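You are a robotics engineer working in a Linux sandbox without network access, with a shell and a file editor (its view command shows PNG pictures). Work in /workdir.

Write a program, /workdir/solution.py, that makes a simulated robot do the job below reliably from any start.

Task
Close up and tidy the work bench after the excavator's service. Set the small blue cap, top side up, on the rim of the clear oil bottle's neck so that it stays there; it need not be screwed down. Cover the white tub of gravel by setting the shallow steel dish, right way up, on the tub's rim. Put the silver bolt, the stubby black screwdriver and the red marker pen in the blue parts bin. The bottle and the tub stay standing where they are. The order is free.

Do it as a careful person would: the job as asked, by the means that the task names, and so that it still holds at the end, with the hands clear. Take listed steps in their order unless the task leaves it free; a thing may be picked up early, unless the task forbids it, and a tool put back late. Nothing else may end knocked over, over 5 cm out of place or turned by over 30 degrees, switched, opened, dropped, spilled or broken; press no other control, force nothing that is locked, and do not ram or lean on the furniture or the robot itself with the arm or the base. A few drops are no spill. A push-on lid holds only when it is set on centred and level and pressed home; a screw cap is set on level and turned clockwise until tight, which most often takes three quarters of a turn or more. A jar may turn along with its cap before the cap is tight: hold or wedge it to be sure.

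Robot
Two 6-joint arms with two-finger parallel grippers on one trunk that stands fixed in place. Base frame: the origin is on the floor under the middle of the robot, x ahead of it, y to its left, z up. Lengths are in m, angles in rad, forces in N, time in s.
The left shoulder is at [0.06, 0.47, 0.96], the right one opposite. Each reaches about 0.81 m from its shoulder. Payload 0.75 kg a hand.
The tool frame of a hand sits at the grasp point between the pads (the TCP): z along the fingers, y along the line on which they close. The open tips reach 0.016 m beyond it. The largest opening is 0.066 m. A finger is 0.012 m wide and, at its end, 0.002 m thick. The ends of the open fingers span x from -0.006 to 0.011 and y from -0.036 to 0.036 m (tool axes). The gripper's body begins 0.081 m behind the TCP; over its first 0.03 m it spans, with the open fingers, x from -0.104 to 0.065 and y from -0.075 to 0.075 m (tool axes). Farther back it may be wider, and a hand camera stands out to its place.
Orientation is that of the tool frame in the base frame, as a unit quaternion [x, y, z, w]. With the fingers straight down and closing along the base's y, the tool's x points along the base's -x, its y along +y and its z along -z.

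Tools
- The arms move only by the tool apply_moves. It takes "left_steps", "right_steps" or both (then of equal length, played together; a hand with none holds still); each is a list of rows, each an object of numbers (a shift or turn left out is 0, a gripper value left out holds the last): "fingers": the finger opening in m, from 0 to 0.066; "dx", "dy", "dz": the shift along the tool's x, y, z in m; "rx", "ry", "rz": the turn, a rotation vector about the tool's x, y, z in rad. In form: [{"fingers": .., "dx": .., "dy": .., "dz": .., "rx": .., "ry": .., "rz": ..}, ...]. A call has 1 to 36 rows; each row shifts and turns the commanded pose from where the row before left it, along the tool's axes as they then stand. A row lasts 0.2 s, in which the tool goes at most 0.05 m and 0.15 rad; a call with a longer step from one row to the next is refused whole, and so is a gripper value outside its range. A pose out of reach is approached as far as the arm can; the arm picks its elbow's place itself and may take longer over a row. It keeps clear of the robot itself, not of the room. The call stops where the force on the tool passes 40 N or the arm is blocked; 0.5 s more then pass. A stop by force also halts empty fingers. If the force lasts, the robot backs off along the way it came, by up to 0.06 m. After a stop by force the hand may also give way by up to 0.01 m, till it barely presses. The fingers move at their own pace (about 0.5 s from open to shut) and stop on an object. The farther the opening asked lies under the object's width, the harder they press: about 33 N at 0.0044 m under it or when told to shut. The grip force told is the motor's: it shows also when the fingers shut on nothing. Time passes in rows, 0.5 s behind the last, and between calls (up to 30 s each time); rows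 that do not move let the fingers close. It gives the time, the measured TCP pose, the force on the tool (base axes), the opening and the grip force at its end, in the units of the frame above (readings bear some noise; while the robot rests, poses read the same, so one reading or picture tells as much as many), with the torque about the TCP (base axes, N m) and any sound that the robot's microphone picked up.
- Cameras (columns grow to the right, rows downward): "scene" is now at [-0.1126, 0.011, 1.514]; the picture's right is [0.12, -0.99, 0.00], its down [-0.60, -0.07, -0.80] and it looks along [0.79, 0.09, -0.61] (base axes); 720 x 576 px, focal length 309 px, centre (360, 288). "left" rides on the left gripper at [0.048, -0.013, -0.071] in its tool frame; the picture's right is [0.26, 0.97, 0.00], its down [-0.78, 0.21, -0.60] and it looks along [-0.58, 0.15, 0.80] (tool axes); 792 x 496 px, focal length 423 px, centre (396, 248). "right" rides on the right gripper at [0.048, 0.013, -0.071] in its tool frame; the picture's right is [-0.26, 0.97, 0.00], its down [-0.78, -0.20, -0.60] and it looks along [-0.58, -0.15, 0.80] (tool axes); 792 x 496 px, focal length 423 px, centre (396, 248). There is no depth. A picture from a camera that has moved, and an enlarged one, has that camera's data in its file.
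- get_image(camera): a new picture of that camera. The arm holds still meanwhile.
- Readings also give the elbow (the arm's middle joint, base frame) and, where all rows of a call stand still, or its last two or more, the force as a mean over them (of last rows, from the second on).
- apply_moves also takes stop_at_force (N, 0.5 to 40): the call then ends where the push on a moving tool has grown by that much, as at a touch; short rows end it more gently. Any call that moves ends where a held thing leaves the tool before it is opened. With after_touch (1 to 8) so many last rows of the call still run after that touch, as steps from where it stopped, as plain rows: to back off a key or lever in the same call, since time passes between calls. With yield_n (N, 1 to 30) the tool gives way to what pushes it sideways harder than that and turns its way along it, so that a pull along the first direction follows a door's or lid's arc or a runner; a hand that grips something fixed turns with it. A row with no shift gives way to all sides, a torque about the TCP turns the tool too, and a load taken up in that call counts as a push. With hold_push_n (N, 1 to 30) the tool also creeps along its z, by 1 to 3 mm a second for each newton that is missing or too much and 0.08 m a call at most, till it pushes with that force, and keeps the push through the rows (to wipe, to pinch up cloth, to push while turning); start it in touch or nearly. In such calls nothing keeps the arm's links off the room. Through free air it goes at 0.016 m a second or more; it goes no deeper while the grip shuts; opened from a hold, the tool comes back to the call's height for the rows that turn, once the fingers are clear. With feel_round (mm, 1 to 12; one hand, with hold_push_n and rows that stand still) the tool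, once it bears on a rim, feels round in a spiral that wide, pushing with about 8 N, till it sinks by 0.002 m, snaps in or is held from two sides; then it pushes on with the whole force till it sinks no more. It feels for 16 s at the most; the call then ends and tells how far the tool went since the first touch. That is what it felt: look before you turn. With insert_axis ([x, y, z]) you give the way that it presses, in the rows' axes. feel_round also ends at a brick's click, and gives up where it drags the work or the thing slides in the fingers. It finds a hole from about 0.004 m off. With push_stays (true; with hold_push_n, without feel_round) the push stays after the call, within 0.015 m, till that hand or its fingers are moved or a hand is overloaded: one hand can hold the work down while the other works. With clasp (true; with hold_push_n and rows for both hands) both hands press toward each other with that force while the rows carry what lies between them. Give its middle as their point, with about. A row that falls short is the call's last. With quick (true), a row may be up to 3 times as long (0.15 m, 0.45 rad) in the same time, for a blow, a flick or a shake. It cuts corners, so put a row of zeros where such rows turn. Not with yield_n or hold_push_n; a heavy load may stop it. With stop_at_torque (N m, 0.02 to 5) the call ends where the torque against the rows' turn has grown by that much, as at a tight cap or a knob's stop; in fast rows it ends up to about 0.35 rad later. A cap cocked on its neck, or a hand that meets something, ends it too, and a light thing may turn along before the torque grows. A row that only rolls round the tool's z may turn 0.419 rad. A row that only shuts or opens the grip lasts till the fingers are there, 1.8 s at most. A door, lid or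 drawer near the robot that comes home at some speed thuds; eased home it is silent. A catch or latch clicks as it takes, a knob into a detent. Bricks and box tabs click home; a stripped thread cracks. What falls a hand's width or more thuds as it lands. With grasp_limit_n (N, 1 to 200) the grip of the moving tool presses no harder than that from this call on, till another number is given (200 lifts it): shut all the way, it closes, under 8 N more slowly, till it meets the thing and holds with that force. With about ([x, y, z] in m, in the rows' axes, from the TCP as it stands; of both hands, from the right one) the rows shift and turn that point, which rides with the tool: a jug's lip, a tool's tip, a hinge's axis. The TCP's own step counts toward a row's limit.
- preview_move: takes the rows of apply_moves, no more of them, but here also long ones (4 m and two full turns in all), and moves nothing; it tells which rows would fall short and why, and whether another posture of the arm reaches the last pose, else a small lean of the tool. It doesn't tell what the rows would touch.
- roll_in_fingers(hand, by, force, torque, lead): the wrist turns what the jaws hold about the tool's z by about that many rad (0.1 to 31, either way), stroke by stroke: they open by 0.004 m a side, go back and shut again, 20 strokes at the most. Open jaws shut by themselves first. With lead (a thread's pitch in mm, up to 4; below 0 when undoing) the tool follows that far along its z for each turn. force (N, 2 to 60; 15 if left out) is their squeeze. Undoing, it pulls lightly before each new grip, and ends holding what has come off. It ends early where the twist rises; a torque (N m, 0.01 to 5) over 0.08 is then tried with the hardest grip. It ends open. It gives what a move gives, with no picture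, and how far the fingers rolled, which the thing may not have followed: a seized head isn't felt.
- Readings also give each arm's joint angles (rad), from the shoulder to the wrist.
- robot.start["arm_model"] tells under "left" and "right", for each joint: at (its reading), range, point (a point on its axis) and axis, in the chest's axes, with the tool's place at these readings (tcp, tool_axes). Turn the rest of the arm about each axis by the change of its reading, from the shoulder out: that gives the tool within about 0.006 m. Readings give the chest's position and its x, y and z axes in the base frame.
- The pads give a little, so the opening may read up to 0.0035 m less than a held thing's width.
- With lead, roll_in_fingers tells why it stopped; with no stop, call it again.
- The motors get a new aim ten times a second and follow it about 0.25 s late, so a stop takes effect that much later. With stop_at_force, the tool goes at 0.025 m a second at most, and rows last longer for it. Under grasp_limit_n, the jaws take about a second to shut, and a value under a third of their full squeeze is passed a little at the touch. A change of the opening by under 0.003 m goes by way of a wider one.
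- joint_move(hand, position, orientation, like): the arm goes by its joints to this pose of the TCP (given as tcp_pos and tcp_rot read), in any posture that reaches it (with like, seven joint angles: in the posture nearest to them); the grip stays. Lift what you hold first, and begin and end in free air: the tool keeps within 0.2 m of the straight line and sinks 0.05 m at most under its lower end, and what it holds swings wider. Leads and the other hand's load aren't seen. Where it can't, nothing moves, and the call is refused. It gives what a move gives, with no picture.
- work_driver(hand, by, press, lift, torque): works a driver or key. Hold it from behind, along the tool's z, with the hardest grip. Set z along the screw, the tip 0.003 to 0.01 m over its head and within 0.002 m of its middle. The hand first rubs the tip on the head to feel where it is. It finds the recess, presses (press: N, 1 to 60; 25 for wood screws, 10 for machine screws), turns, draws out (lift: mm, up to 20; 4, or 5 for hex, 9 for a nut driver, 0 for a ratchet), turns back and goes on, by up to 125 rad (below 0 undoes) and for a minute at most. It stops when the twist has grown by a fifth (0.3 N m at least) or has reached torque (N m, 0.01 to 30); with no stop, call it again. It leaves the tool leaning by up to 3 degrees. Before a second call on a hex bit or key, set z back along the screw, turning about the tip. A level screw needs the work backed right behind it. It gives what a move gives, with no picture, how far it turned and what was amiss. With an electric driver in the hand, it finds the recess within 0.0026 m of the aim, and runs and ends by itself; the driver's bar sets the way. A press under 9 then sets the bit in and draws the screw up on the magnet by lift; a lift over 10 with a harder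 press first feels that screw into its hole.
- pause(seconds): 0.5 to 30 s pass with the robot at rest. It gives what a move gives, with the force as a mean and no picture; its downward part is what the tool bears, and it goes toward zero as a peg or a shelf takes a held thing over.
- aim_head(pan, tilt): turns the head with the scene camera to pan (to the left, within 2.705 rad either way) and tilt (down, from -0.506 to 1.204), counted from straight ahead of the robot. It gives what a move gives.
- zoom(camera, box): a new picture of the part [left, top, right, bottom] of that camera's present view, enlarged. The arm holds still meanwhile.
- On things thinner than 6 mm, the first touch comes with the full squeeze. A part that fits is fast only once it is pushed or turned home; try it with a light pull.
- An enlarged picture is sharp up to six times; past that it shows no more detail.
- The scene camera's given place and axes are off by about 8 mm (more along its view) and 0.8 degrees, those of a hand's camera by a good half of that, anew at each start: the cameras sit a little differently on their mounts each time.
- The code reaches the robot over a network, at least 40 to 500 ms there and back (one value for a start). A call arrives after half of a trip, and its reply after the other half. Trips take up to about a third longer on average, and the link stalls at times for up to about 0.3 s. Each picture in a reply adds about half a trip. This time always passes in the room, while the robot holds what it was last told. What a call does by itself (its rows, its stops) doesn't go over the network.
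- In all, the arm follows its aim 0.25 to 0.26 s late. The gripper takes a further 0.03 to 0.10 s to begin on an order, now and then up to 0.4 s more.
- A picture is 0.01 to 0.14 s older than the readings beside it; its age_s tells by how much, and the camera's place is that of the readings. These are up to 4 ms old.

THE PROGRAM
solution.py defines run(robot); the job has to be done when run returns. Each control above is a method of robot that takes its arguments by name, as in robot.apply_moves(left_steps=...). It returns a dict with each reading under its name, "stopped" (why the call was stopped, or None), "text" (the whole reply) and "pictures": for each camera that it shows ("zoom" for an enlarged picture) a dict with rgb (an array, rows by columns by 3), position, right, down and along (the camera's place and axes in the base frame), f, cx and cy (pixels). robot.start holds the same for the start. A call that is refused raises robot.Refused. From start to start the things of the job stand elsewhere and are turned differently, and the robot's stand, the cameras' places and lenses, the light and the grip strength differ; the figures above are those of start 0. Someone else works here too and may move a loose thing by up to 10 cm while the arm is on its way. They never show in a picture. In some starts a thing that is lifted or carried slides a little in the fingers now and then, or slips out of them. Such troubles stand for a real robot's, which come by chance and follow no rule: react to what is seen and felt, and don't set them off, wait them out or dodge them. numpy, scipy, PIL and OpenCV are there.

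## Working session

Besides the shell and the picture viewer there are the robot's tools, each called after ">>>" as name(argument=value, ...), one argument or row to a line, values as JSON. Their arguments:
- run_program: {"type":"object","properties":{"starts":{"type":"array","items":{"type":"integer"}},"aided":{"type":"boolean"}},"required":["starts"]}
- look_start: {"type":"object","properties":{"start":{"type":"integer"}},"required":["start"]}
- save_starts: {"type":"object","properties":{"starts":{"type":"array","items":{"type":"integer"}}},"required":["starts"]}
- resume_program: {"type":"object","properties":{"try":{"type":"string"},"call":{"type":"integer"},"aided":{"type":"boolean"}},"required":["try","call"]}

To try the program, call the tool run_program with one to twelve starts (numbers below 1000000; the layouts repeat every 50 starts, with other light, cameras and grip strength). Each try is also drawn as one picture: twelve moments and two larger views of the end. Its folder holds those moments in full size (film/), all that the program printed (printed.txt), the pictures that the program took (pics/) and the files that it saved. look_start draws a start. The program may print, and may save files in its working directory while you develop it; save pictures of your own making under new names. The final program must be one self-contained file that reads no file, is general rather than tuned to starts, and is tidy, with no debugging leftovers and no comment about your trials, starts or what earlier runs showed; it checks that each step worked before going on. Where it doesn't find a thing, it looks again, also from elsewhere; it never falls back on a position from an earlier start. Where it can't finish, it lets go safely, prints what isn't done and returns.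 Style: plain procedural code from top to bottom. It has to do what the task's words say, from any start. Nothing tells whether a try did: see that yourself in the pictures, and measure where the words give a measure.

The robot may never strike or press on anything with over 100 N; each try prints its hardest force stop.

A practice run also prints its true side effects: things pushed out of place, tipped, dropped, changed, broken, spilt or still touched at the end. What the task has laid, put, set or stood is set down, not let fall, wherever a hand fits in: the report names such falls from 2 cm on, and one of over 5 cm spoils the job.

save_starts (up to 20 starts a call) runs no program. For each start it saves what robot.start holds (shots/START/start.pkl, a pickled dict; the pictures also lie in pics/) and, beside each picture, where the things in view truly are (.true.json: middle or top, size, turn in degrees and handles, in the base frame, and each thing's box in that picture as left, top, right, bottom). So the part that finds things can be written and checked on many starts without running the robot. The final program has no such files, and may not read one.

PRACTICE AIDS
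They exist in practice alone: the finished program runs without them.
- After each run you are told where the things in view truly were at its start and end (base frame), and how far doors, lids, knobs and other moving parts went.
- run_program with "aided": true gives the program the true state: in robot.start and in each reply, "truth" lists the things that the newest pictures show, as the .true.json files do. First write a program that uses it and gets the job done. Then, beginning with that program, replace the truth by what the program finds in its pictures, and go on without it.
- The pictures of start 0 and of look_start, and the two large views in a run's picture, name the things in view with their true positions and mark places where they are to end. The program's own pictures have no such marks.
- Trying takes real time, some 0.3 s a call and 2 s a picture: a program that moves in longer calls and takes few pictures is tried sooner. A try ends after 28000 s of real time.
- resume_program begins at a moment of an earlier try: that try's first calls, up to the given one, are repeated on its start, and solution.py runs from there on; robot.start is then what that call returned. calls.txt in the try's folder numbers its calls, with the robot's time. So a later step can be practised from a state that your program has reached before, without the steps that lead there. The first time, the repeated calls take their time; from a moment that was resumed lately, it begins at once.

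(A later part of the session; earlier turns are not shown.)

```bash
cd /workdir/dev; cat parts/60_plan.py
```

```text
# ---------------------------------------------------------------- planning
# Grips and ways of setting down are each described by a few values in -1..1, which are then
# searched for the least strain.

def way_to_grip(width, room, depth, bite, span, pitch, roll, twist=np.eye(4), handicap=0.0):
    """A grip by the width between the pads, the free room at each pad, how far the tips may and should go
    below the line of contact, the range of places along the thing, and the largest pitch and roll.

    With a twist, the fingers come at an angle to the thing and turn it into line as they shut."""
    return SimpleNamespace(width=width, room=room, depth=depth, bite=bite, span=span, pitch=pitch, roll=roll,
                           twist=twist, handicap=handicap)


SKEWS = spin(Z, np.array([0.6, -0.6]))
GRIPS = {"cap": [way_to_grip(0.034, 0.008, 0.007, 0.007, (-4, 4), 0.85, 0.0)],
         "dish": [way_to_grip(0.004, 0.011, 0.012, 0.012, (-4, 4), 0.75, 0.0),
                  way_to_grip(0.004, 0.015, 0.012, 0.012, (-4, 4), 0.75, 0.0, spin(X, -0.4), 2.0)],
         "marker": [way_to_grip(0.017, 0.006, 0.0075, 0.0075, (-0.045, 0.045), 0.8, 0.45)],
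         "screwdriver": [way_to_grip(0.035, 0.005, 0.014, 0.012, (-0.034, -0.024), 0.8, 0.55)]
         + [way_to_grip(0.035, 0.013, 0.014, 0.012, (-0.03, -0.024), 0.8, 0.55, skew, 3.0) for skew in SKEWS],
         "bolt": [way_to_grip(0.0095, 0.005, 0.006, 0.006, (-0.008, 0.004), 0.8, 0.4),
                  way_to_grip(0.016, 0.005, 0.0075, 0.0075, (-0.026, -0.024), 0.8, 0.4, handicap=1.0),
                  way_to_grip(0.058, 0.004, 0.0055, 0.0055, None, 0.8, 0.0, handicap=0.5)]
         + [way_to_grip(0.0095, 0.011, 0.006, 0.006, (-0.004, 0.004), 0.8, 0.4, skew, 2.0) for skew in SKEWS],
         "bin": [way_to_grip(0.003, 0.011, 0.009, 0.009, (-0.149, 0.149), 0.8, 0.1)]}
BACK_OFF = 0.028
BIN_DRAW = 0.036
# Random values are raised to these powers, so that most first guesses are nearly level and low.
BIAS = np.array([1, 1, 3, 1, 1, 1, 1, 3, 3, 3])


def open_gap(grip):
    return min(grip.width + 2 * grip.room, FULL_GAP)


def grip_pose(name, grip, values):
    """From four values: the open tool's pose in the thing's frame, the thing's pose in the shut tool, and strains."""
    low, high = grip.span or (0, 0)
    place = low + (high - low) * (values[:, 0] + 1) / 2
    pitch, roll = values[:, 1] * grip.pitch, values[:, 2] * grip.roll
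    if name == "cap":
        contact = spin(Z, place) @ shift(z=0.01)
    elif name == "dish":
        contact = spin(Z, place) @ shift(y=DISH_RADIUS - 0.002, z=DISH_HEIGHT) @ spin(X, -DISH_FLARE) @ shift(z=-0.011)
    elif name == "bin":
        wall = np.round(place / 0.1)
        across = np.where(wall == 0, *BIN_HALF) - 0.002
        contact = spin(Z, (wall + 1) * np.pi / 2) @ shift(0.8 * (place - 0.1 * wall), across, BIN_HEIGHT - 0.006)
    else:
        contact = shift(x=place) @ spin(Y, -np.arcsin(resting(name)[0, 2])) @ spin(Z, 0.0 if grip.span else np.pi / 2)
    bite = (grip.depth - (open_gap(grip) / 2 + 0.002) * np.abs(np.sin(roll))) / np.cos(roll)
    beyond = (np.minimum(bite, grip.bite) - 0.006 * np.abs(np.sin(pitch))) / np.cos(pitch)
    tool = (spin(X, roll) @ spin(Y, pitch) @ DOWN @ spin(Z, np.pi * (values[:, 3] > 0))
            @ shift(x=-PAD_MIDDLE, z=beyond - TIP))
    terms = [np.maximum(1 - (bite - 0.002) / (min(grip.depth, 0.009) - 0.002), 0), 0.5 * np.abs(values[:, 1]),
             np.abs(place) / 0.07 * (name == "marker")]
    return contact @ grip.twist @ tool, np.linalg.inv(contact @ tool), np.stack(terms, -1)


def backed_off(tool, distance=BACK_OFF):
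    """The tool pose drawn back as nearly upward as open fingers can go past what lies between them."""
    upward = np.array([0, 0, 1]) - tool[..., :3, Y] * tool[..., 2:3, Y]
    return shift(*np.moveaxis(upward * distance / length(upward)[..., None], -1, 0)) @ tool


def visit_strains(world, arm, name, grip, tools, held=None, ignore=()):
    """The strains of being at these tool poses with open fingers, and of backing off from there."""
    terms = strains(world, arm, tools, open_gap(grip), None if held is None else name, held, (name, *ignore))
    leaving = strains(world, arm, backed_off(tools), open_gap(grip), ignore=(name, *ignore))
    terms[:, :4] = np.maximum(terms[:, :4], leaving - [0.1, 0, 0, 0])
    sideways = ramp((tools @ arm.mount)[:, 2, Z], -0.7, 0.2)
    return np.c_[terms, sideways]


def tipped_onto(name, grip, held, pose, floor, values):
    """A pose tipped and rolled by two values and brought down until the thing or a finger touches the floor."""
    pose = pose @ spin(Y, 0.6 * values[:, 0]) @ spin(X, 0.9 * values[:, 1])
    points = carried(pose, HULLS[name]), carried(pose @ np.linalg.inv(held), hand_points(open_gap(grip)))
    return shift(z=floor - np.hstack(points)[..., Z].min(-1)) @ pose


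def fall_strains(world, name, pose):
    fall = np.maximum(pose[:, 2, 3] - laid_down(world, name, pose)[:, 2, 3], 0)
    return [np.sqrt(fall / 0.038)] * 5 + [ramp(fall, 0.011, 0.019)] * 2 + [np.maximum(fall / 0.02 - 0.9, 0)]


def set_down_pose(world, arm, name, grip, held, site, values):
    """The thing's pose when it is let go at a site, and the strains of that, from six values."""
    turned = spin(Z, 1.2 * np.pi * values[:, 0])
    if site in SEAT_HEIGHT:
        pose, terms = seat_of(world, site) @ turned, []
    elif site == "bench":
        area = world.free_area
        places = (area.min_bound + area.max_bound + values[:, 1:3] * (area.max_bound - area.min_bound)) / 2
        pose = shift(*places.T, BENCH) @ turned @ resting(name)
        outside = carried(pose, HULLS[name])[..., :2] @ area.equations[:, :2].T + area.equations[:, 2]
        terms = [np.maximum(1 + outside.max((1, 2)) / 0.01, 0), 2.0 * over_bin(world, pose)]
        if name in RESTING:
            pose = tipped_onto(name, grip, held, pose, BENCH, values[:, 3:5] * [1, 0.3])
            terms += fall_strains(world, name, pose)
    else:
        pose = world.things["bin"] @ shift(*(values[:, 1:3] * (BIN_HALF - 0.02)).T) @ turned
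        floor = BENCH + BIN_FLOOR + 0.002 + 0.04 * np.abs(values[:, 5])
        pose = tipped_onto(name, grip, held, pose, floor, values[:, 3:5])
        room = room_to_lie(world, name, laid_down(world, name, pose))
        terms = fall_strains(world, name, pose) + [ramp(-room, -0.008, 0.004)] * 4
    ignore = [site] if site in SEAT_HEIGHT else []
    return pose, np.column_stack([visit_strains(world, arm, name, grip, pose @ np.linalg.inv(held), held, ignore), *terms])


def optimise(terms_of, values, random, rounds, crowd=100):
    """Differential evolution from these first values; gives the best values, their cost and worst strain."""
    costs = cost_of(terms_of(values))
    best = np.argsort(costs)[:crowd]
    values, costs = values[best], costs[best]
    for _ in range(rounds):
        leader = values[np.argsort(costs)[random.integers(crowd // 5, size=crowd)]]
        a, b = values[random.integers(crowd, size=(2, crowd))]
        trial = values + random.uniform(0.2, 0.9, (crowd, 1)) * (leader - values + a - b)
        trial = np.where(random.random(values.shape) < 0.85, np.clip(trial, -1, 1), values)
        trial_costs = cost_of(terms_of(trial))
        better = trial_costs < costs
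        values[better], costs[better] = trial[better], trial_costs[better]
    best = values[[costs.argmin()]]
    return best, costs.min(), terms_of(best).max()


def scattered(world, values, count):
    return np.clip(values + world.random.normal(0, 0.03, (count, values.size)) * (np.arange(count) > 0)[:, None], -1, 1)


def easiest_grip(world, arm, name, grip, poses):
    """The tool's pose in the thing's frame that is easiest with the thing in all these poses, and its worst strain."""
    def terms_of(values):
        tool, _, terms = grip_pose(name, grip, values)
        visits = [visit_strains(world, arm, name, grip, pose @ tool, ignore=bases_under(world, name)) for pose in poses]
        return np.hstack([terms, *visits])

    values, _, worst = optimise(terms_of, world.random.uniform(-1, 1, (600, 4)), world.random, 20)
    return grip_pose(name, grip, values)[0][0], worst


def plan_legs(world, name, legs):
    """The first leg of the easiest way to move a thing by these legs, each an arm, a grip and a site."""
    def terms_of(values):
        pose, terms = world.things[name], []
        for (arm, grip, site), part in zip(legs, np.split(values, len(legs), 1)):
            tool, held, grip_terms = grip_pose(name, grip, part[:, :4])
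            terms += [grip_terms, visit_strains(world, arm, name, grip, pose @ tool, ignore=bases_under(world, name))]
            pose, end_terms = set_down_pose(world, arm, name, grip, held, site, part[:, 4:])
            pose, terms = laid_down(world, name, pose), terms + [end_terms]
        return np.hstack(terms)

    first = world.random.uniform(-1, 1, (1500, 10 * len(legs))) ** np.tile(BIAS, len(legs))
    if len(legs) == 1 and name in world.second_legs:
        first[:30] = scattered(world, world.second_legs[name], 30)
    values, cost, worst = optimise(terms_of, first, world.random, 70 * len(legs))
    arm, grip, site = legs[0]
    tool, held, _ = grip_pose(name, grip, values[:, :4])
    return SimpleNamespace(name=name, legs=legs, arm=arm, grip=grip, site=site, tool=tool[0], held=held[0],
                           ending=values[:, 4:10], rest=values[:, 10:], cost=cost + grip.handicap + 2 * (len(legs) - 1),
                           worst=worst, limit=max(worst, 1.03) + 0.12, terms=terms_of(values)[0])


def plan_move(world, name, limit):
    """A plan that takes a thing to its goal or, if that is too hard, to a better place on the bench."""
    goal, plans = GOALS[name], []
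    finishers = [arm for arm in world.arms.values() if length(world.things[goal][:2, 3] - SHOULDER[arm.hand][:2]) < 0.84]
    for grip, by_bench in product(GRIPS[name], (False, True)):
        starters = [arm for arm in world.arms.values()
                    if easiest_grip(world, arm, name, grip, [world.things[name]])[1] < limit + 0.05]
        for first, last in product(starters, finishers):
            if by_bench:
                plans.append(plan_legs(world, name, [(first, grip, "bench"), (last, GRIPS[name][0], goal)]))
            elif first is last:
                plans += [plan_legs(world, name, [(first, grip, goal)]) for _ in range(2)]
        if any(plan.worst < 1.03 and plan.cost < 5 + grip.handicap for plan in plans):
            break
    else:
        plans += [plan_legs(world, name, plan.legs) for plan in sorted(plans, key=lambda plan: plan.cost)[:3] * 2]
    world.tried = plans
    best = min((plan for plan in plans if plan.worst < limit), key=lambda plan: plan.cost, default=None)
    if best and best.site == "bench":
        world.second_legs[name] = best.rest
    return best


def plan_draw(world, name, limit):
    """A plan that draws the bin a little toward the nearer arm, if this thing can then be put in it."""
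    start, grip = world.things["bin"], GRIPS["bin"][0]
    arm = world.arms[min(HANDS, key=lambda hand: length(start[:3, 3] - SHOULDER[hand]))]
    toward = SHOULDER[arm.hand] - start[:3, 3]
    headings = np.arctan2(toward[Y], toward[X]) + np.array([0, 0.4, -0.4, 0.8, -0.8])
    draws = shift(BIN_DRAW * np.cos(headings), BIN_DRAW * np.sin(headings))
    around = [other for other in world.things if other != "bin" and not in_bin(world, other)]
    points = np.vstack([carried(world.things[other], HULLS[other]) for other in around])
    others = [other for other in world.things if other != "bin"]
    free = clearance(world, carried(np.linalg.inv(draws), points), others, np.zeros(len(draws), bool)) > 0.008
    if not free.any():
        return None
    draw = draws[free][0]
    imagined = SimpleNamespace(**{**vars(world), "things": dict(world.things), "second_legs": {}})
    settle_on(imagined, "bin", draw @ start)
    tool, worst = easiest_grip(world, arm, "bin", grip, [start, draw @ start])
    if worst > limit or not plan_move(imagined, name, limit):
        return None
    return SimpleNamespace(name="bin", arm=arm, grip=grip, site="bench", tool=tool, draw=draw, limit=limit + 0.12)


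def adapt_ending(world, plan):
    """Plan the setting down anew for how things lie now, keeping near the old plan if that can be."""
    arm, old = plan.arm, plan.ending

    def terms_of(values):
        terms = set_down_pose(world, arm, plan.name, plan.grip, arm.load_pose, plan.site, values)[1]
        return np.c_[terms, np.minimum(np.abs(values - old) / 0.15, 1) * 0.7]

    plan.ending, _, worst = optimise(terms_of, scattered(world, old, 200), world.random, 15)
    if worst > plan.limit - 0.05:
        plan.ending, _, worst = optimise(terms_of, world.random.uniform(-1, 1, (1500, 6)) ** BIAS[4:], world.random, 60)
    if worst > plan.limit:
        raise Setback(f"the {plan.name} cannot be set down there with this grip")
    return set_down_pose(world, arm, plan.name, plan.grip, arm.load_pose, plan.site, plan.ending)[0][0]
```

```bash
cd /workdir/dev; cat parts/70_move.py parts/80_job.py
```

```text
# ---------------------------------------------------------------- getting about

PARK = np.array([0.0, -0.14, 1.39, 0.0, 1.9, 0.0])
MIRROR = {"left": np.ones(6), "right": np.array([-1, 1, 1, -1, 1, -1])}
# Postures of the left arm, all high above the things, that show the bench from many sides.
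SURVEY = np.array([PARK,
                   [-0.1, 0.38, 0.8, -0.8, 1.92, -0.63],
                   [-0.5, 0.24, 1.03, 0.55, 1.35, -2.5],
                   [-0.78, -0.38, 1.62, 0.32, 1.42, 0.12],
                   [-0.95, 0.38, 0.8, 0.8, 2.04, 1.98],
                   [-0.5, 0.27, 0.99, -0.35, 1.22, 2.15],
                   [0.05, 0.05, 1.3, -0.6, 1.35, 2.75]])
CLIMB_STEP = 0.014
SIDESTEPS = lattice(*[(0, -1, 1)] * 5).reshape(-1, 5)


def lowest_point(arm, tool):
    points = hand_points(arm.gap)
    if arm.load:
        points = np.vstack([points, carried(arm.load_pose, HULLS[arm.load])])
    return carried(tool, points)[..., Z].min(-1)


def climb(world, arm, poses, level, ignore):
    """Extend a list of tool poses upward to this level, leaning and sidestepping where that helps."""
    turns = nudge(np.c_[np.zeros((len(SIDESTEPS), 3)), 0.07 * SIDESTEPS[:, 2:]])
    while lowest_point(arm, poses[-1]) < level and len(poses) < 30:
        options = turns @ poses[-1]
        options[:, :3, 3] = poses[-1][:3, 3] + np.c_[0.008 * SIDESTEPS[:, :2], np.full(len(SIDESTEPS), CLIMB_STEP)]
        terms = strains(world, arm, options, arm.gap, arm.load, arm.load_pose, ignore, 0.03)
        poses.append(options[np.argmin(cost_of(terms) + 0.03 * np.abs(SIDESTEPS).sum(1))])


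def through(arm, poses):
    return [joints for start, end in zip(poses, poses[1:]) for joints in straight(arm, start, end)]


def rise(world, arm, height, ignore=()):
    poses = [tool_now(arm)]
    climb(world, arm, poses, lowest_point(arm, poses[0]) + height, ignore)
    follow(world, arm, through(arm, poses), 0.07)


def joint_line(start, end):
    return np.linspace(start, end, int(np.abs(end - start).max() / 0.03) + 2)[1:]


def apart(one, other):
    """About how far the parts of the hand are from each other in two tool poses."""
    step = step_between(one, other)
    return length(step[..., :3]) + 0.08 * length(step[..., 3:])


def route(world, arm, goal, ignore=()):
    """Joint readings that lead up from here, across at the lowest safe level and down to the goal."""
    up, down = [tool_now(arm)], [goal]
    lowest = min(max(lowest_point(arm, up[0]), lowest_point(arm, goal)), BENCH + BIN_HEIGHT + 0.04)
    for level in np.arange(lowest - CLIMB_STEP, BENCH + 0.3, CLIMB_STEP):
        climb(world, arm, up, level, ignore)
        climb(world, arm, down, level, ignore)
        across = joint_line(*joints_for(arm, np.array([up[-1], down[-1]])))
        tools = true_tool(arm, across)
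        terms = strains(world, arm, tools, arm.gap, arm.load, arm.load_pose, room=0.04)
        floor = np.clip(level - 0.04, BENCH + 0.02, BENCH + 0.15)
        clear = terms[:, 2:].max() < 0.5 and lowest_point(arm, tools).min() > floor
        if clear or apart(up[-1], down[-1]) < 0.03:
            return np.array([*through(arm, up), *across, *through(arm, down[::-1])])
    raise Setback(f"the {arm.hand} arm has no free way")


def park(world, arm):
    if np.abs(arm.joints - PARK).max() > 0.1:
        follow(world, arm, route(world, arm, true_tool(arm, PARK)), 0.2)


def tour(world, postures):
    """Pictures from both hands in these postures, headed by one of the whole bench from the head."""
    views = []
    for arm in world.arms.values():
        for joints in postures * MIRROR[arm.hand]:
            follow(world, arm, joint_line(arm.joints, joints), 0.22)
            views.append(hand_view(world, arm))
        follow(world, arm, joint_line(arm.joints, PARK), 0.22)
    return [bench_view(world)] + views


def survey(world):
    """Picture the bench from many sides, and calibrate cameras and arms."""
    arms = list(world.arms.values())
    world.robot.aim_head(pan=0.0, tilt=0.76)
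    for arm in arms:
        follow(world, arm, joint_line(arm.joints, PARK), 0.2)
        set_fingers(world, arm, FULL_GAP)
    scene, *views = tour(world, SURVEY)
    world.bench_map, world.bench = bench_pattern(scene, MAP_GRID)[0], bench_colour(scene)
    for reach in (45, 6):
        for view in views:
            register(world, view, reach)
        if not all(arm.sightings for arm in arms):
            raise Setback("the hand cameras could not be matched to the bench")
        calibrate(world, arms, with_scene=True)
    scene.pose = scene_camera(world)
    for view in views:
        view.pose = hand_camera(view.arm, view.joints)
    for arm in arms:
        arm.bench = np.median([bench_colour(view) for view in views if view.arm is arm], 0)
    return [scene] + views


# ---------------------------------------------------------------- the job

# For each kind of site: how high over its end pose a thing is checked and let go, and how exactly.
HEIGHTS = {"bin": (0.004, 0.0, 0.003), "bench": (0.012, 0.0, 0.002), "tub": (0.018, 0.001, 0.002),
           "bottle": (CAP_HOLLOW + 0.012, CAP_HOLLOW, 0.0007)}


def approach(world, arm, name, aim, ignore):
    """Go to the tool pose that aim gives, stopping on the way to look at a thing and to aim anew."""
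    halt = BIN_HEIGHT if name == "bin" else 0.08
    for _ in range(10):
        goal = aim()
        if apart(tool_now(arm), goal) < 0.009:
            return
        path = route(world, arm, goal, ignore)
        left = length(true_tool(arm, path)[:, :3, 3] - goal[:3, 3])
        if left.max() > halt + 0.04:
            follow(world, arm, path[:np.flatnonzero(left > halt)[-1] + 1], 0.16)
        else:
            follow(world, arm, path, 0.07)
            settle(world, arm, goal, 0.004)
        look(world, arm, name)
    raise Setback(f"the {arm.hand} hand does not get to the {name}")


def holds(plan):
    return max(plan.grip.width - 0.007, 0.002) < plan.arm.gap < plan.grip.width + 0.006


def check_grip(plan):
    if not holds(plan):
        raise Setback(f"the {plan.name} is not in the fingers")


def take_hold(world, plan):
    arm, name = plan.arm, plan.name
    under = bases_under(world, name)

    def aim():
        tool = world.things[name] @ plan.tool
        if visit_strains(world, arm, name, plan.grip, tool[None], ignore=under).max() > plan.limit:
            raise Setback(f"the {name} has to be gripped in another way")
        return tool

    set_fingers(world, arm, open_gap(plan.grip))
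    approach(world, arm, name, lambda: backed_off(aim()), [name, *under])
    settle(world, arm, backed_off(aim()), 0.003)
    move_straight(world, arm, backed_off(aim(), 0.003))
    look(world, arm, name)
    if apart(tool_now(arm), aim()) > 0.012:
        raise Setback(f"the {name} is not between the fingers")
    settle(world, arm, aim(), 0.0012 if name in ("bolt", "cap") else 0.002)
    set_fingers(world, arm, 0.0)


def pick_up(world, plan):
    arm, name = plan.arm, plan.name
    take_hold(world, plan)
    check_grip(plan)
    arm.load, arm.load_pose = name, np.linalg.inv(tool_now(arm)) @ world.things[name] @ plan.tool @ plan.held
    move_straight(world, arm, shift(z=0.025) @ tool_now(arm))
    check_grip(plan)


def let_go(world, plan):
    """Open the fingers and take the hand away."""
    arm, name = plan.arm, plan.name
    if arm.load:
        world.things[name] = tool_now(arm) @ arm.load_pose
        bases, flat = bases_under(world, name), laid_down(world, name, world.things[name][None])
        if bases:
            world.things[name] = seat_of(world, bases[0])
        elif room_to_lie(world, name, flat) > -0.002:
            world.things[name] = flat[0]
        if not holds(plan):
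            world.lost.add(name)
    set_fingers(world, arm, open_gap(plan.grip))
    arm.load = None
    if lowest_point(arm, tool_now(arm)) < BENCH + 0.21:
        move_straight(world, arm, backed_off(tool_now(arm)))


def set_down(world, plan):
    arm, name = plan.arm, plan.name
    hover, release, within = HEIGHTS[plan.site]

    def aim(height):
        check_grip(plan)
        return shift(z=height) @ adapt_ending(world, plan) @ np.linalg.inv(arm.load_pose)

    watched = name if plan.site == "bench" else plan.site
    look(world, arm, watched)
    approach(world, arm, watched, lambda: aim(hover), [plan.site] * (plan.site in SEAT_HEIGHT))
    if plan.site == "bottle":
        settle(world, arm, aim(release + 0.003), 0.0015)
        look(world, arm, watched)
    settle(world, arm, aim(release), within)
    check_grip(plan)
    let_go(world, plan)
    rise(world, arm, 0.025, [name])
    look(world, arm, name)
    if plan.site != "bench" and not is_done(world, name):
        raise Setback(f"the {name} did not stay where it was put")


def draw_bin(world, plan):
    """Pull the bin along the bench by its rim."""
    arm = plan.arm
    take_hold(world, plan)
    world.bin_drawn = True
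    move_straight(world, arm, plan.draw @ tool_now(arm), 0.03)
    settle_on(world, "bin", plan.draw @ world.things["bin"])
    let_go(world, plan)
    rise(world, arm, 0.04, ["bin"])
    look(world, arm, "bin")


def lower_and_let_go(world, plan):
    """The last resort: set the load down on whatever is under it."""
    arm = plan.arm
    lowest = carried(tool_now(arm) @ arm.load_pose, HULLS[plan.name])[:, Z].min()
    drop = min(lowest, lowest_point(arm, tool_now(arm))) - support(world, tool_now(arm)[None, :3, 3])[0]
    attempt(move_straight, world, arm, shift(z=-drop) @ tool_now(arm), 0.03)
    let_go(world, plan)


def attempt(step, *arguments):
    """Take a step; say whether it went through."""
    try:
        step(*arguments)
    except Setback as setback:
        print(f"Setback: {setback}.")
        return False
    return True


def carry_out(world, plan):
    """Move one thing. Whatever happens, the hand ends empty."""
    arm = plan.arm
    for other in world.arms.values():
        if other is not arm:
            park(world, other)
    done = attempt(draw_bin if plan.name == "bin" else pick_up, world, plan)
    for site in (plan.site, plan.site, "bench", "bench"):
        if arm.load and holds(plan) and site not in world.lost:
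            plan.site = site
            if not done:
                attempt(rise, world, arm, 0.02)
            done = attempt(set_down, world, plan)
    if arm.load and holds(plan):
        lower_and_let_go(world, plan)
    elif not done:
        let_go(world, plan)


def take_stock(world):
    """With the arms out of the way, check on every thing and search for those that are not to be seen."""
    for arm in world.arms.values():
        park(world, arm)
        set_fingers(world, arm, FULL_GAP)
    views = [bench_view(world)]
    for name in LOOKS:
        if name not in world.lost:
            track(world, name, views, False)
    doubted = [name for name in LOOKS if name in world.lost or merit(world, name, views, world.things[name])[0] < -0.15]
    for postures in (SURVEY[1::2], SURVEY[::2]):
        if doubted:
            views = tour(world, postures) + views[1:]
        for name in doubted:
            if name in world.things:
                track(world, name, views, True)
            if name in world.lost or merit(world, name, views, world.things[name])[0] < 0:
                search(world, name, views, 0.15 if name in world.lost else 0.4)
        doubted = [name for name in doubted if name in world.lost]
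    for name, view in product(doubted, views):
        if name in world.lost:
            search(world, name, [view], 0.12)


def next_plan(world, tries):
    for limit, (name, base) in product((1.03, 1.3), GOALS.items()):
        if tries[name] < 6 and not is_done(world, name) and not {name, base} & world.lost:
            plan = plan_move(world, name, limit)
            if not plan and base == "bin" and not world.bin_drawn and tries[base] < 3:
                plan = plan_draw(world, name, limit)
            if plan:
                tries[plan.name] += 1
                return plan
    return None


def tidy_bench(world):
    views = survey(world)
    for name in LOOKS:
        search(world, name, views)
    if not world.things:
        raise Setback("none of the things is to be seen")
    world.free_area = ConvexHull(np.vstack([carried(pose, HULLS[name])[:, :2] for name, pose in world.things.items()]))
    tries, sought, checked = dict.fromkeys(LOOKS, 0), set(), False
    while True:
        plan = None if world.lost - sought else next_plan(world, tries)
        if plan:
            attempt(carry_out, world, plan)
            checked = False
        elif checked:
            return
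        else:
            attempt(take_stock, world)
            sought, checked = set(world.lost), True


def run(robot):
    world = SimpleNamespace(robot=robot, arms={hand: new_arm(hand, robot.start) for hand in HANDS},
                            scene_given=None, scene_error=np.zeros(6), things={}, lost=set(LOOKS), second_legs={},
                            bin_drawn=False, random=np.random.default_rng(0))
    attempt(tidy_bench, world)
    for name, base in GOALS.items():
        if not is_done(world, name):
            print(f"Not done: the {name} is not {'in' if base == 'bin' else 'on'} the {base}.")
```

```bash
cd /workdir/dev; cat parts/30_calib.py parts/40_shapes.py
```

```text
# ---------------------------------------------------------------- cameras and calibration
# The given places of the cameras and the arms' readings are off by up to centimetres. The cloudy
# pattern of the bench top is matched between the scene camera and the hand cameras, and those
# errors are solved for.

MAP_STEP = 0.0015
MAP_GRID = lattice(np.arange(0.15, 0.95, MAP_STEP), np.arange(-0.85, 0.85, MAP_STEP), BENCH)[:, :, 0]
PATCH = 12
MATCHES_KEPT = 48
SCENE_SPREAD = np.repeat([0.008, 0.014], 3)
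# An arm's errors: six joint offsets, the shift of its base, the shift and turn of its camera.
ARM_SPREAD = np.r_[0.012, 0.006, 0.006, np.repeat([0.035, 0.005], 3), 0.003, 0.003, 0.008, np.full(3, 0.006)]


def new_view(picture):
    axes = np.array([picture["right"], picture["down"], picture["along"]], float).T
    return SimpleNamespace(rgb=picture["rgb"], f=picture["f"], arm=None, bench=None,
                           centre=np.array([picture["cx"], picture["cy"]]) - 0.5,
                           pose=make_pose(picture["position"], Rotation.from_matrix(axes)))


def scene_camera(world):
    return world.scene_given @ nudge(world.scene_error)


def hand_camera(arm, joints):
    return true_tool(arm, joints) @ arm.mount @ nudge(arm.error[9:])


def shows_bench(view, points):
    near = length(points - view.pose[:3, 3]) < 3.5 * (view.pose[2, 3] - BENCH)
    return near & in_frame(view, project(view, points))


def bench_pattern(view, grid):
    """The fine pattern of the bare bench top at the grid's points, and where the view shows it."""
    bare = shows_bench(view, grid)
    blur = max(0.4 * view.f * MAP_STEP / np.median(length(grid[bare] - view.pose[:3, 3])), 0.3)
    colour = np.log(sample(cv2.GaussianBlur(view.rgb.astype(np.float32), (0, 0), blur), project(view, grid)) + 5)
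    light = colour.mean(-1)
    slope = np.hypot(*np.gradient(cv2.GaussianBlur(light, (0, 0), 1.0)))
    bare &= (light > np.log(50)) & (light < np.log(250)) & (slope < 0.02)
    bare &= np.abs(colour[..., 2] - colour[..., 0] - 0.1) < 0.35
    bare = cv2.erode(bare.astype(np.float32), np.ones((5, 5)))

    def local_mean(values, size):
        return cv2.GaussianBlur(values * bare, (0, 0), size) / (cv2.GaussianBlur(bare, (0, 0), size) + 1e-6)

    pattern = (local_mean(light, 0.8) - local_mean(light, 3)) * bare
    return pattern / (np.sqrt(local_mean(pattern ** 2, 5)) + 1e-3), bare


def peak_offset(before, peak, after):
    return 0.5 * (before - after) / np.minimum(before - 2 * peak + after, -1e-9)


def mapped_to_bench(world, points):
    """The map is drawn by the scene camera's given pose; this is where its points really lie."""
    return meet_level(scene_camera(world), carried(np.linalg.inv(world.scene_given), points), BENCH)


def match_bench(world, view, reach):
    """Lines of sight of a hand view, each with the point of the bench map that it shows."""
    shown = np.argwhere(shows_bench(view, mapped_to_bench(world, MAP_GRID[::8, ::8]))) * 8
    if len(shown) < 60:
        return None
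    low, high = shown.min(0), shown.max(0)
    grid = mapped_to_bench(world, MAP_GRID[low[0]:high[0] + 1, low[1]:high[1] + 1])
    pattern, bare = bench_pattern(view, grid)
    bench_map = np.pad(world.bench_map, reach)[low[0]:, low[1]:]
    stride = int(np.clip(np.sqrt(bare.sum() / 350), 5, 20))
    cover = cv2.blur(bare, (2 * PATCH, 2 * PATCH))[PATCH:-PATCH:stride, PATCH:-PATCH:stride]
    cells, found = [], []
    for i, j in np.argwhere(cover > 0.65) * stride:
        patch = pattern[i:i + 2 * PATCH, j:j + 2 * PATCH]
        area = bench_map[i:i + 2 * (PATCH + reach), j:j + 2 * (PATCH + reach)]
        score = cv2.matchTemplate(area, patch, cv2.TM_CCORR) / (np.sum(patch ** 2) + 1e-6)
        a, b = np.unravel_index(score.argmax(), score.shape)
        if score[a, b] > 0.3 and 0 < min(a, b) and max(a, b) < 2 * reach:
            cells.append((i + PATCH, j + PATCH))
            found.append((i + PATCH - reach + a + peak_offset(*score[a - 1:a + 2, b]),
                          j + PATCH - reach + b + peak_offset(*score[a, b - 1:b + 2])))
    if len(cells) < 20:
        return None
    cells, found = np.array(cells), np.array(found)
    agree = np.flatnonzero(cv2.findHomography(cells.astype(float), found, cv2.RANSAC, 1.5, maxIters=5000)[1])
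    if len(agree) < max(20, (0.5 if reach < PATCH else 0.12) * len(cells)):
        return None
    kept = agree[np.linspace(0, len(agree) - 1, MATCHES_KEPT).astype(int)]
    return SimpleNamespace(joints=view.joints, weight=min(np.sqrt(len(agree)) * stride / 140, 1),
                           directions=sight(view, project(view, grid[tuple(cells[kept].T)])),
                           points=MAP_GRID[low[0], low[1], :2] + found[kept] * MAP_STEP)


def calibrate(world, arms, with_scene=False):
    """Fit the errors of these arms, and maybe of the scene camera, to all bench matches so far."""
    data = [{key: np.array([vars(seen)[key] for seen in arm.sightings])
             for key in ("joints", "directions", "points", "weight")} for arm in arms]
    spread = np.concatenate([ARM_SPREAD] * len(arms) + [SCENE_SPREAD] * with_scene)

    def misfit(scaled):
        errors = scaled * spread
        if with_scene:
            world.scene_error = errors[-6:]
        parts = [scaled]
        for index, (arm, seen) in enumerate(zip(arms, data)):
            arm.error = errors[15 * index:15 * index + 15]
            points = meet_level(hand_camera(arm, seen["joints"]), seen["directions"], BENCH)
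            mapped = meet_level(world.scene_given, carried(np.linalg.inv(scene_camera(world)), points), BENCH)
            miss = (mapped[..., :2] - seen["points"]) / 0.001
            tamed = miss / (1 + length(miss)[..., None] ** 2) ** 0.25
            parts.append((tamed * seen["weight"][:, None, None]).ravel())
        return np.concatenate(parts)

    start = np.concatenate([arm.error for arm in arms] + [world.scene_error] * with_scene)
    misfit(least_squares(misfit, start / spread, ftol=1e-4, max_nfev=25).x)


def register(world, view, reach):
    """Match a hand view to the bench map and refine its arm's calibration by it."""
    view.pose = hand_camera(view.arm, view.joints)
    seen = match_bench(world, view, reach)
    if seen is not None:
        view.arm.sightings = [old for old in view.arm.sightings if old.joints is not view.joints] + [seen]
        calibrate(world, [view.arm])
        view.pose = hand_camera(view.arm, view.joints)


def bench_colour(view, usual=None):
    """The logarithm of the bench top's colour in this view. A camera's tint stays, its exposure varies."""
    points = MAP_GRID[100:400:4, 150:-150:4]
    colours = np.log(sample(view.rgb, project(view, points))[shows_bench(view, points)] + 8.0)
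    if usual is None:
        return np.median(colours[(np.ptp(colours, axis=1) < 0.45) & (colours.mean(1) > 4.2)], 0)
    excess = colours - usual
    excess = excess[(np.ptp(excess, axis=1) < 0.07) & (excess.mean(1) > -0.5)]
    return usual + (np.median(excess) if len(excess) > 100 else 0)


def postures(world):
    return {hand: (arm.joints, arm.gap) for hand, arm in world.arms.items()}


def check_reading(arm, tool):
    """Fit the offsets, one in base axes and one in tool axes, by which readings differ from the pictures' data."""
    check = np.c_[np.eye(3), arm.reading[:3, :3], tool[:3, 3] - arm.reading[:3, 3]]
    arm.reading_checks = np.vstack([arm.reading_checks, check])
    arm.reading_error = np.linalg.lstsq(arm.reading_checks[:, :6], arm.reading_checks[:, 6], rcond=None)[0]


def hand_view(world, arm):
    view = new_view(world.robot.get_image(camera=arm.hand)["pictures"][arm.hand])
    tool = view.pose @ np.linalg.inv(arm.mount)
    check_reading(arm, tool)
    view.joints = arm.joints = arm_joints(arm.hand, tool)
    view.arm, view.postures, view.pose = arm, postures(world), hand_camera(arm, view.joints)
    return view


def scene_view(world, box):
    view = new_view(world.robot.zoom(camera="scene", box=[float(side) for side in box])["pictures"]["zoom"])
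    if world.scene_given is None:
        world.scene_given = view.pose
    view.postures, view.pose = postures(world), scene_camera(world)
    return view


def scene_close_up(world, points):
    """The scene camera's picture, enlarged as far as it still shows all these points."""
    whole = new_view(world.robot.start["pictures"]["scene"])
    whole.pose, size = scene_camera(world), np.array(whole.rgb.shape[1::-1])
    pixels = project(whole, points)
    half = size / 2 * np.clip(np.max(np.ptp(pixels, axis=0) / size), 1 / 6, 1)
    middle = np.clip((pixels.min(0) + pixels.max(0)) / 2, half, size - half)
    return scene_view(world, np.r_[middle - half, middle + half])


def bench_view(world):
    """The whole bench from the scene camera, put together from six enlarged pictures."""
    rows, columns = world.robot.start["pictures"]["scene"]["rgb"].shape[:2]
    width, height = columns / 3, rows / 3
    tiles = [[scene_view(world, (i * width, (j + 0.5) * height, (i + 1) * width, (j + 1.5) * height))
              for i in range(3)] for j in range(2)]
    view = tiles[0][0]
    view.rgb = np.vstack([np.hstack([tile.rgb for tile in row]) for row in tiles])
    return view


# ---------------------------------------------------------------- shapes and clearances
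# A thing's frame has z up. It lies in the middle of the underside, or for the three long things
# in the middle of the axis, with x along it.

CAP_RADIUS, CAP_HEIGHT, CAP_HOLLOW = 0.017, 0.016, 0.01
DISH_RADIUS, DISH_HEIGHT, DISH_FOOT, DISH_FLARE = 0.0747, 0.042, 0.01, 0.35
TUB_RADIUS, TUB_HEIGHT = 0.05825, 0.085
BOTTLE_HEIGHT = 0.188
BIN_HALF, BIN_HEIGHT, BIN_FRONT, BIN_FLOOR = np.array([0.117, 0.075]), 0.125, 0.064, 0.005
# Upright prisms: middle along x, half length, half width, corner radius, top.
PRISMS = {"cap": [(0, CAP_RADIUS, CAP_RADIUS, CAP_RADIUS, CAP_HEIGHT)],
          "dish": [(0, DISH_RADIUS, DISH_RADIUS, DISH_RADIUS, DISH_HEIGHT)],
          "tub": [(0, TUB_RADIUS, TUB_RADIUS, TUB_RADIUS, TUB_HEIGHT)],
          "bottle": [(0, 0.034, 0.034, 0.034, 0.16), (0, 0.017, 0.017, 0.017, BOTTLE_HEIGHT)],
          "bin": [(0, *BIN_HALF, 0.003, BIN_HEIGHT)],
          "marker": [(0, 0.0675, 0.009, 0.003, 0.009)],
          "screwdriver": [(0.02, 0.0275, 0.004, 0.003, 0.003), (-0.0215, 0.0265, 0.018, 0.008, 0.017)],
          "bolt": [(0, 0.029, 0.007, 0.003, 0.008)]}
GOALS = {"marker": "bin", "screwdriver": "bin", "bolt": "bin", "dish": "tub", "cap": "bottle"}
SEAT_HEIGHT = {"tub": TUB_HEIGHT - DISH_FOOT, "bottle": BOTTLE_HEIGHT - CAP_HOLLOW}
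# How far a cover may lie aside of its seat, above it and tilted.
SEAT_TOLERANCE = {"cap": (0.004, 0.006, 0.14), "dish": (0.009, 0.006, 0.09)}
ROUND = ("cap", "dish", "tub", "bottle")
# How the long things lie on a level surface.
RESTING = {"marker": shift(z=0.009), "screwdriver": shift(z=0.013) @ spin(Y, 0.11), "bolt": shift(z=0.0073) @ spin(Y, 0.065)}


def ring(radius, height, count=24):
    return spin(Z, np.linspace(0, 2 * np.pi, count, endpoint=False))[:, :3, X] * radius + [0, 0, height]


def rod(*sections):
    """Points round an axis along x, from pairs of place and radius."""
    places, radii = np.transpose(sections)
    between = np.union1d(places, np.arange(places[0], places[-1] - 0.007, 0.014))
    return np.vstack([ring(np.interp(place, places, radii), place, 8)[:, ::-1] for place in between])


def block(low, high, step=0.02):
    axes = [np.linspace(a, b, int(np.ceil((b - a) / step - 0.4)) + 1) for a, b in zip(low, high)]
    return lattice(*axes).reshape(-1, 3)


HULLS = {"cap": np.vstack([ring(CAP_RADIUS, 0, 8), ring(CAP_RADIUS, CAP_HEIGHT, 8)]),
         "dish": np.vstack([ring(0.045, 0, 12), ring(0.065, DISH_FOOT), ring(DISH_RADIUS, DISH_HEIGHT)]),
         "tub": np.vstack([ring(0.05, 0), ring(TUB_RADIUS, TUB_HEIGHT)]),
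         "bottle": np.vstack([ring(0.033, 0), ring(0.033, 0.13), ring(0.014, BOTTLE_HEIGHT)]),
         "bin": block((*-BIN_HALF, 0), (*BIN_HALF, BIN_HEIGHT), 0.1),
         "marker": rod((-0.0675, 0.0085), (0.0675, 0.009)),
         "screwdriver": rod((-0.0475, 0.012), (-0.04, 0.017), (-0.02, 0.017), (0.004, 0.014), (0.0475, 0.003)),
         "bolt": rod((-0.029, 0.009), (-0.022, 0.009), (0.029, 0.005))}
BIN_WALLS = [block((x, y, 0), (x + 0.077, y, BIN_HEIGHT), 0.1) for x in (-0.116, -0.039, 0.039) for y in (-0.073, 0.073)]
BIN_WALLS += [block((x, -0.073, 0), (x, 0.073, top), 0.1) for x, top in ((-0.115, BIN_HEIGHT), (0.112, BIN_FRONT))]
PAD_MIDDLE, TIP = 0.0025, 0.016
FINGER = np.array([(x, y, z) for z in (TIP, 0.003, -0.012, -0.027, -0.042, -0.058)
                   for x in (np.interp(z, (-0.05, TIP), (-0.029, -0.004)), np.interp(z, (-0.05, TIP), (0.033, 0.009)))
                   for y in (0, np.interp(z, (-0.04, TIP), (0.027, 0.003)))])
FINGER_ROOT = np.array([(-0.015, 0.05, -0.05), (0.012, 0.05, -0.052)])
HAND_PARTS = [block((-0.03, -0.075, -0.1), (0.03, 0.075, -0.073)),
              block((0.043, -0.03, -0.095), (0.065, 0.03, -0.068)),
              block((-0.104, -0.024, -0.141), (-0.052, 0.024, -0.1)),
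              block((-0.028, -0.028, -0.22), (0.028, 0.028, -0.125), 0.045)]
LINK = np.vstack([ring(0.04, height, 4) for height in np.linspace(0.06 - FOREARM, 0, 6)])


def hand_points(gap):
    finger = FINGER + [0, gap / 2, 0]
    return np.vstack([finger, finger * [1, -1, 1], *HAND_PARTS])


def resting(name):
    return RESTING.get(name, np.eye(4))


def over_bin(world, poses):
    if "bin" not in world.things:
        return np.zeros(poses.shape[:-2], bool)
    local = carried(np.linalg.inv(world.things["bin"]), poses[..., None, :3, 3])[..., 0, :2]
    return np.all(np.abs(local) < BIN_HALF, -1)


def edge_distance(beside, above):
    return np.sqrt(np.maximum(beside, 0) ** 2 + np.maximum(above, 0) ** 2) + np.minimum(np.maximum(beside, above), 0)


def clearance(world, points, ignore, over):
    """The least distance of each row of points from the things; below zero inside one of them.

    The bin counts as solid, except for the rows that are over it: for those, all round it is wall."""
    points = np.moveaxis(points, -1, 0).astype(np.float32)
    low, high = points.min(1).T, points.max(1).T
    least = np.full(points.shape[1], 0.05)
    for name, pose in world.things.items():
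        hull = carried(pose, HULLS[name])
        near = np.all((low < hull.max(0) + 0.05) & (high > hull.min(0) - 0.05), 1)
        if name in ignore or not near.any():
            continue
        back = np.linalg.inv(pose).astype(np.float32)
        x, y, z = np.tensordot(back[:3, :3], points[..., near], 1) + back[:3, 3, None, None]
        for middle, half_length, half_width, radius, top in np.float32(PRISMS[name]):
            beside = edge_distance(np.abs(x - middle) - half_length + radius, np.abs(y) - half_width + radius) - radius
            if name == "bin":
                inward = np.minimum(half_length - 0.005 + x, half_width - 0.005 - np.abs(y))
                beside = np.where(over[:, None], inward - 0.02 * np.maximum(top - z, 0), beside)
                front = edge_distance(half_length - 0.012 - x, z - BIN_FRONT - 0.003)
                least = np.minimum(least, np.where(over, front.min(1), least))
            least = np.minimum(least, edge_distance(beside, z - top).min(1))
    return least


def strains(world, arm, tools, gap, load=None, load_poses=None, ignore=(), room=0.02):
    """How hard each tool pose is in several respects: 0 is at ease, 1 is the limit."""
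    joints = joints_for(arm, tools)
    reach = length(wrist_offset(arm.hand, shift(*-arm.error[6:9]) @ tools)) + 0.012 * (load == "dish")
    points = np.concatenate([carried(tools, hand_points(gap)), carried(arm_frames(arm.hand, joints)[1], LINK)], 1)
    ignore, over = (load, *ignore), over_bin(world, tools)
    terms = [np.interp(reach, (0.54, 0.584, 0.593, 0.598, 1.6), (0, 1, 1.03, 1.3, 40)),
             1 - np.minimum(joints - JOINT_LOW, JOINT_HIGH - joints).min(-1) / 0.15,
             1 - (clearance(world, points, ignore, over) - 0.003) / room,
             1 - (points[:, 2 * len(FINGER):, Z].min(-1) - BENCH - 0.025) / 0.03]
    if load:
        terms.append(1 - clearance(world, carried(tools @ load_poses, HULLS[load]), ignore, over) / (0.6 * room))
    return np.maximum(np.stack(terms, -1), 0)


def cost_of(terms):
    return np.sum(np.minimum(terms, 1) ** 2 + 40 * np.maximum(terms - 1, 0), -1)
```

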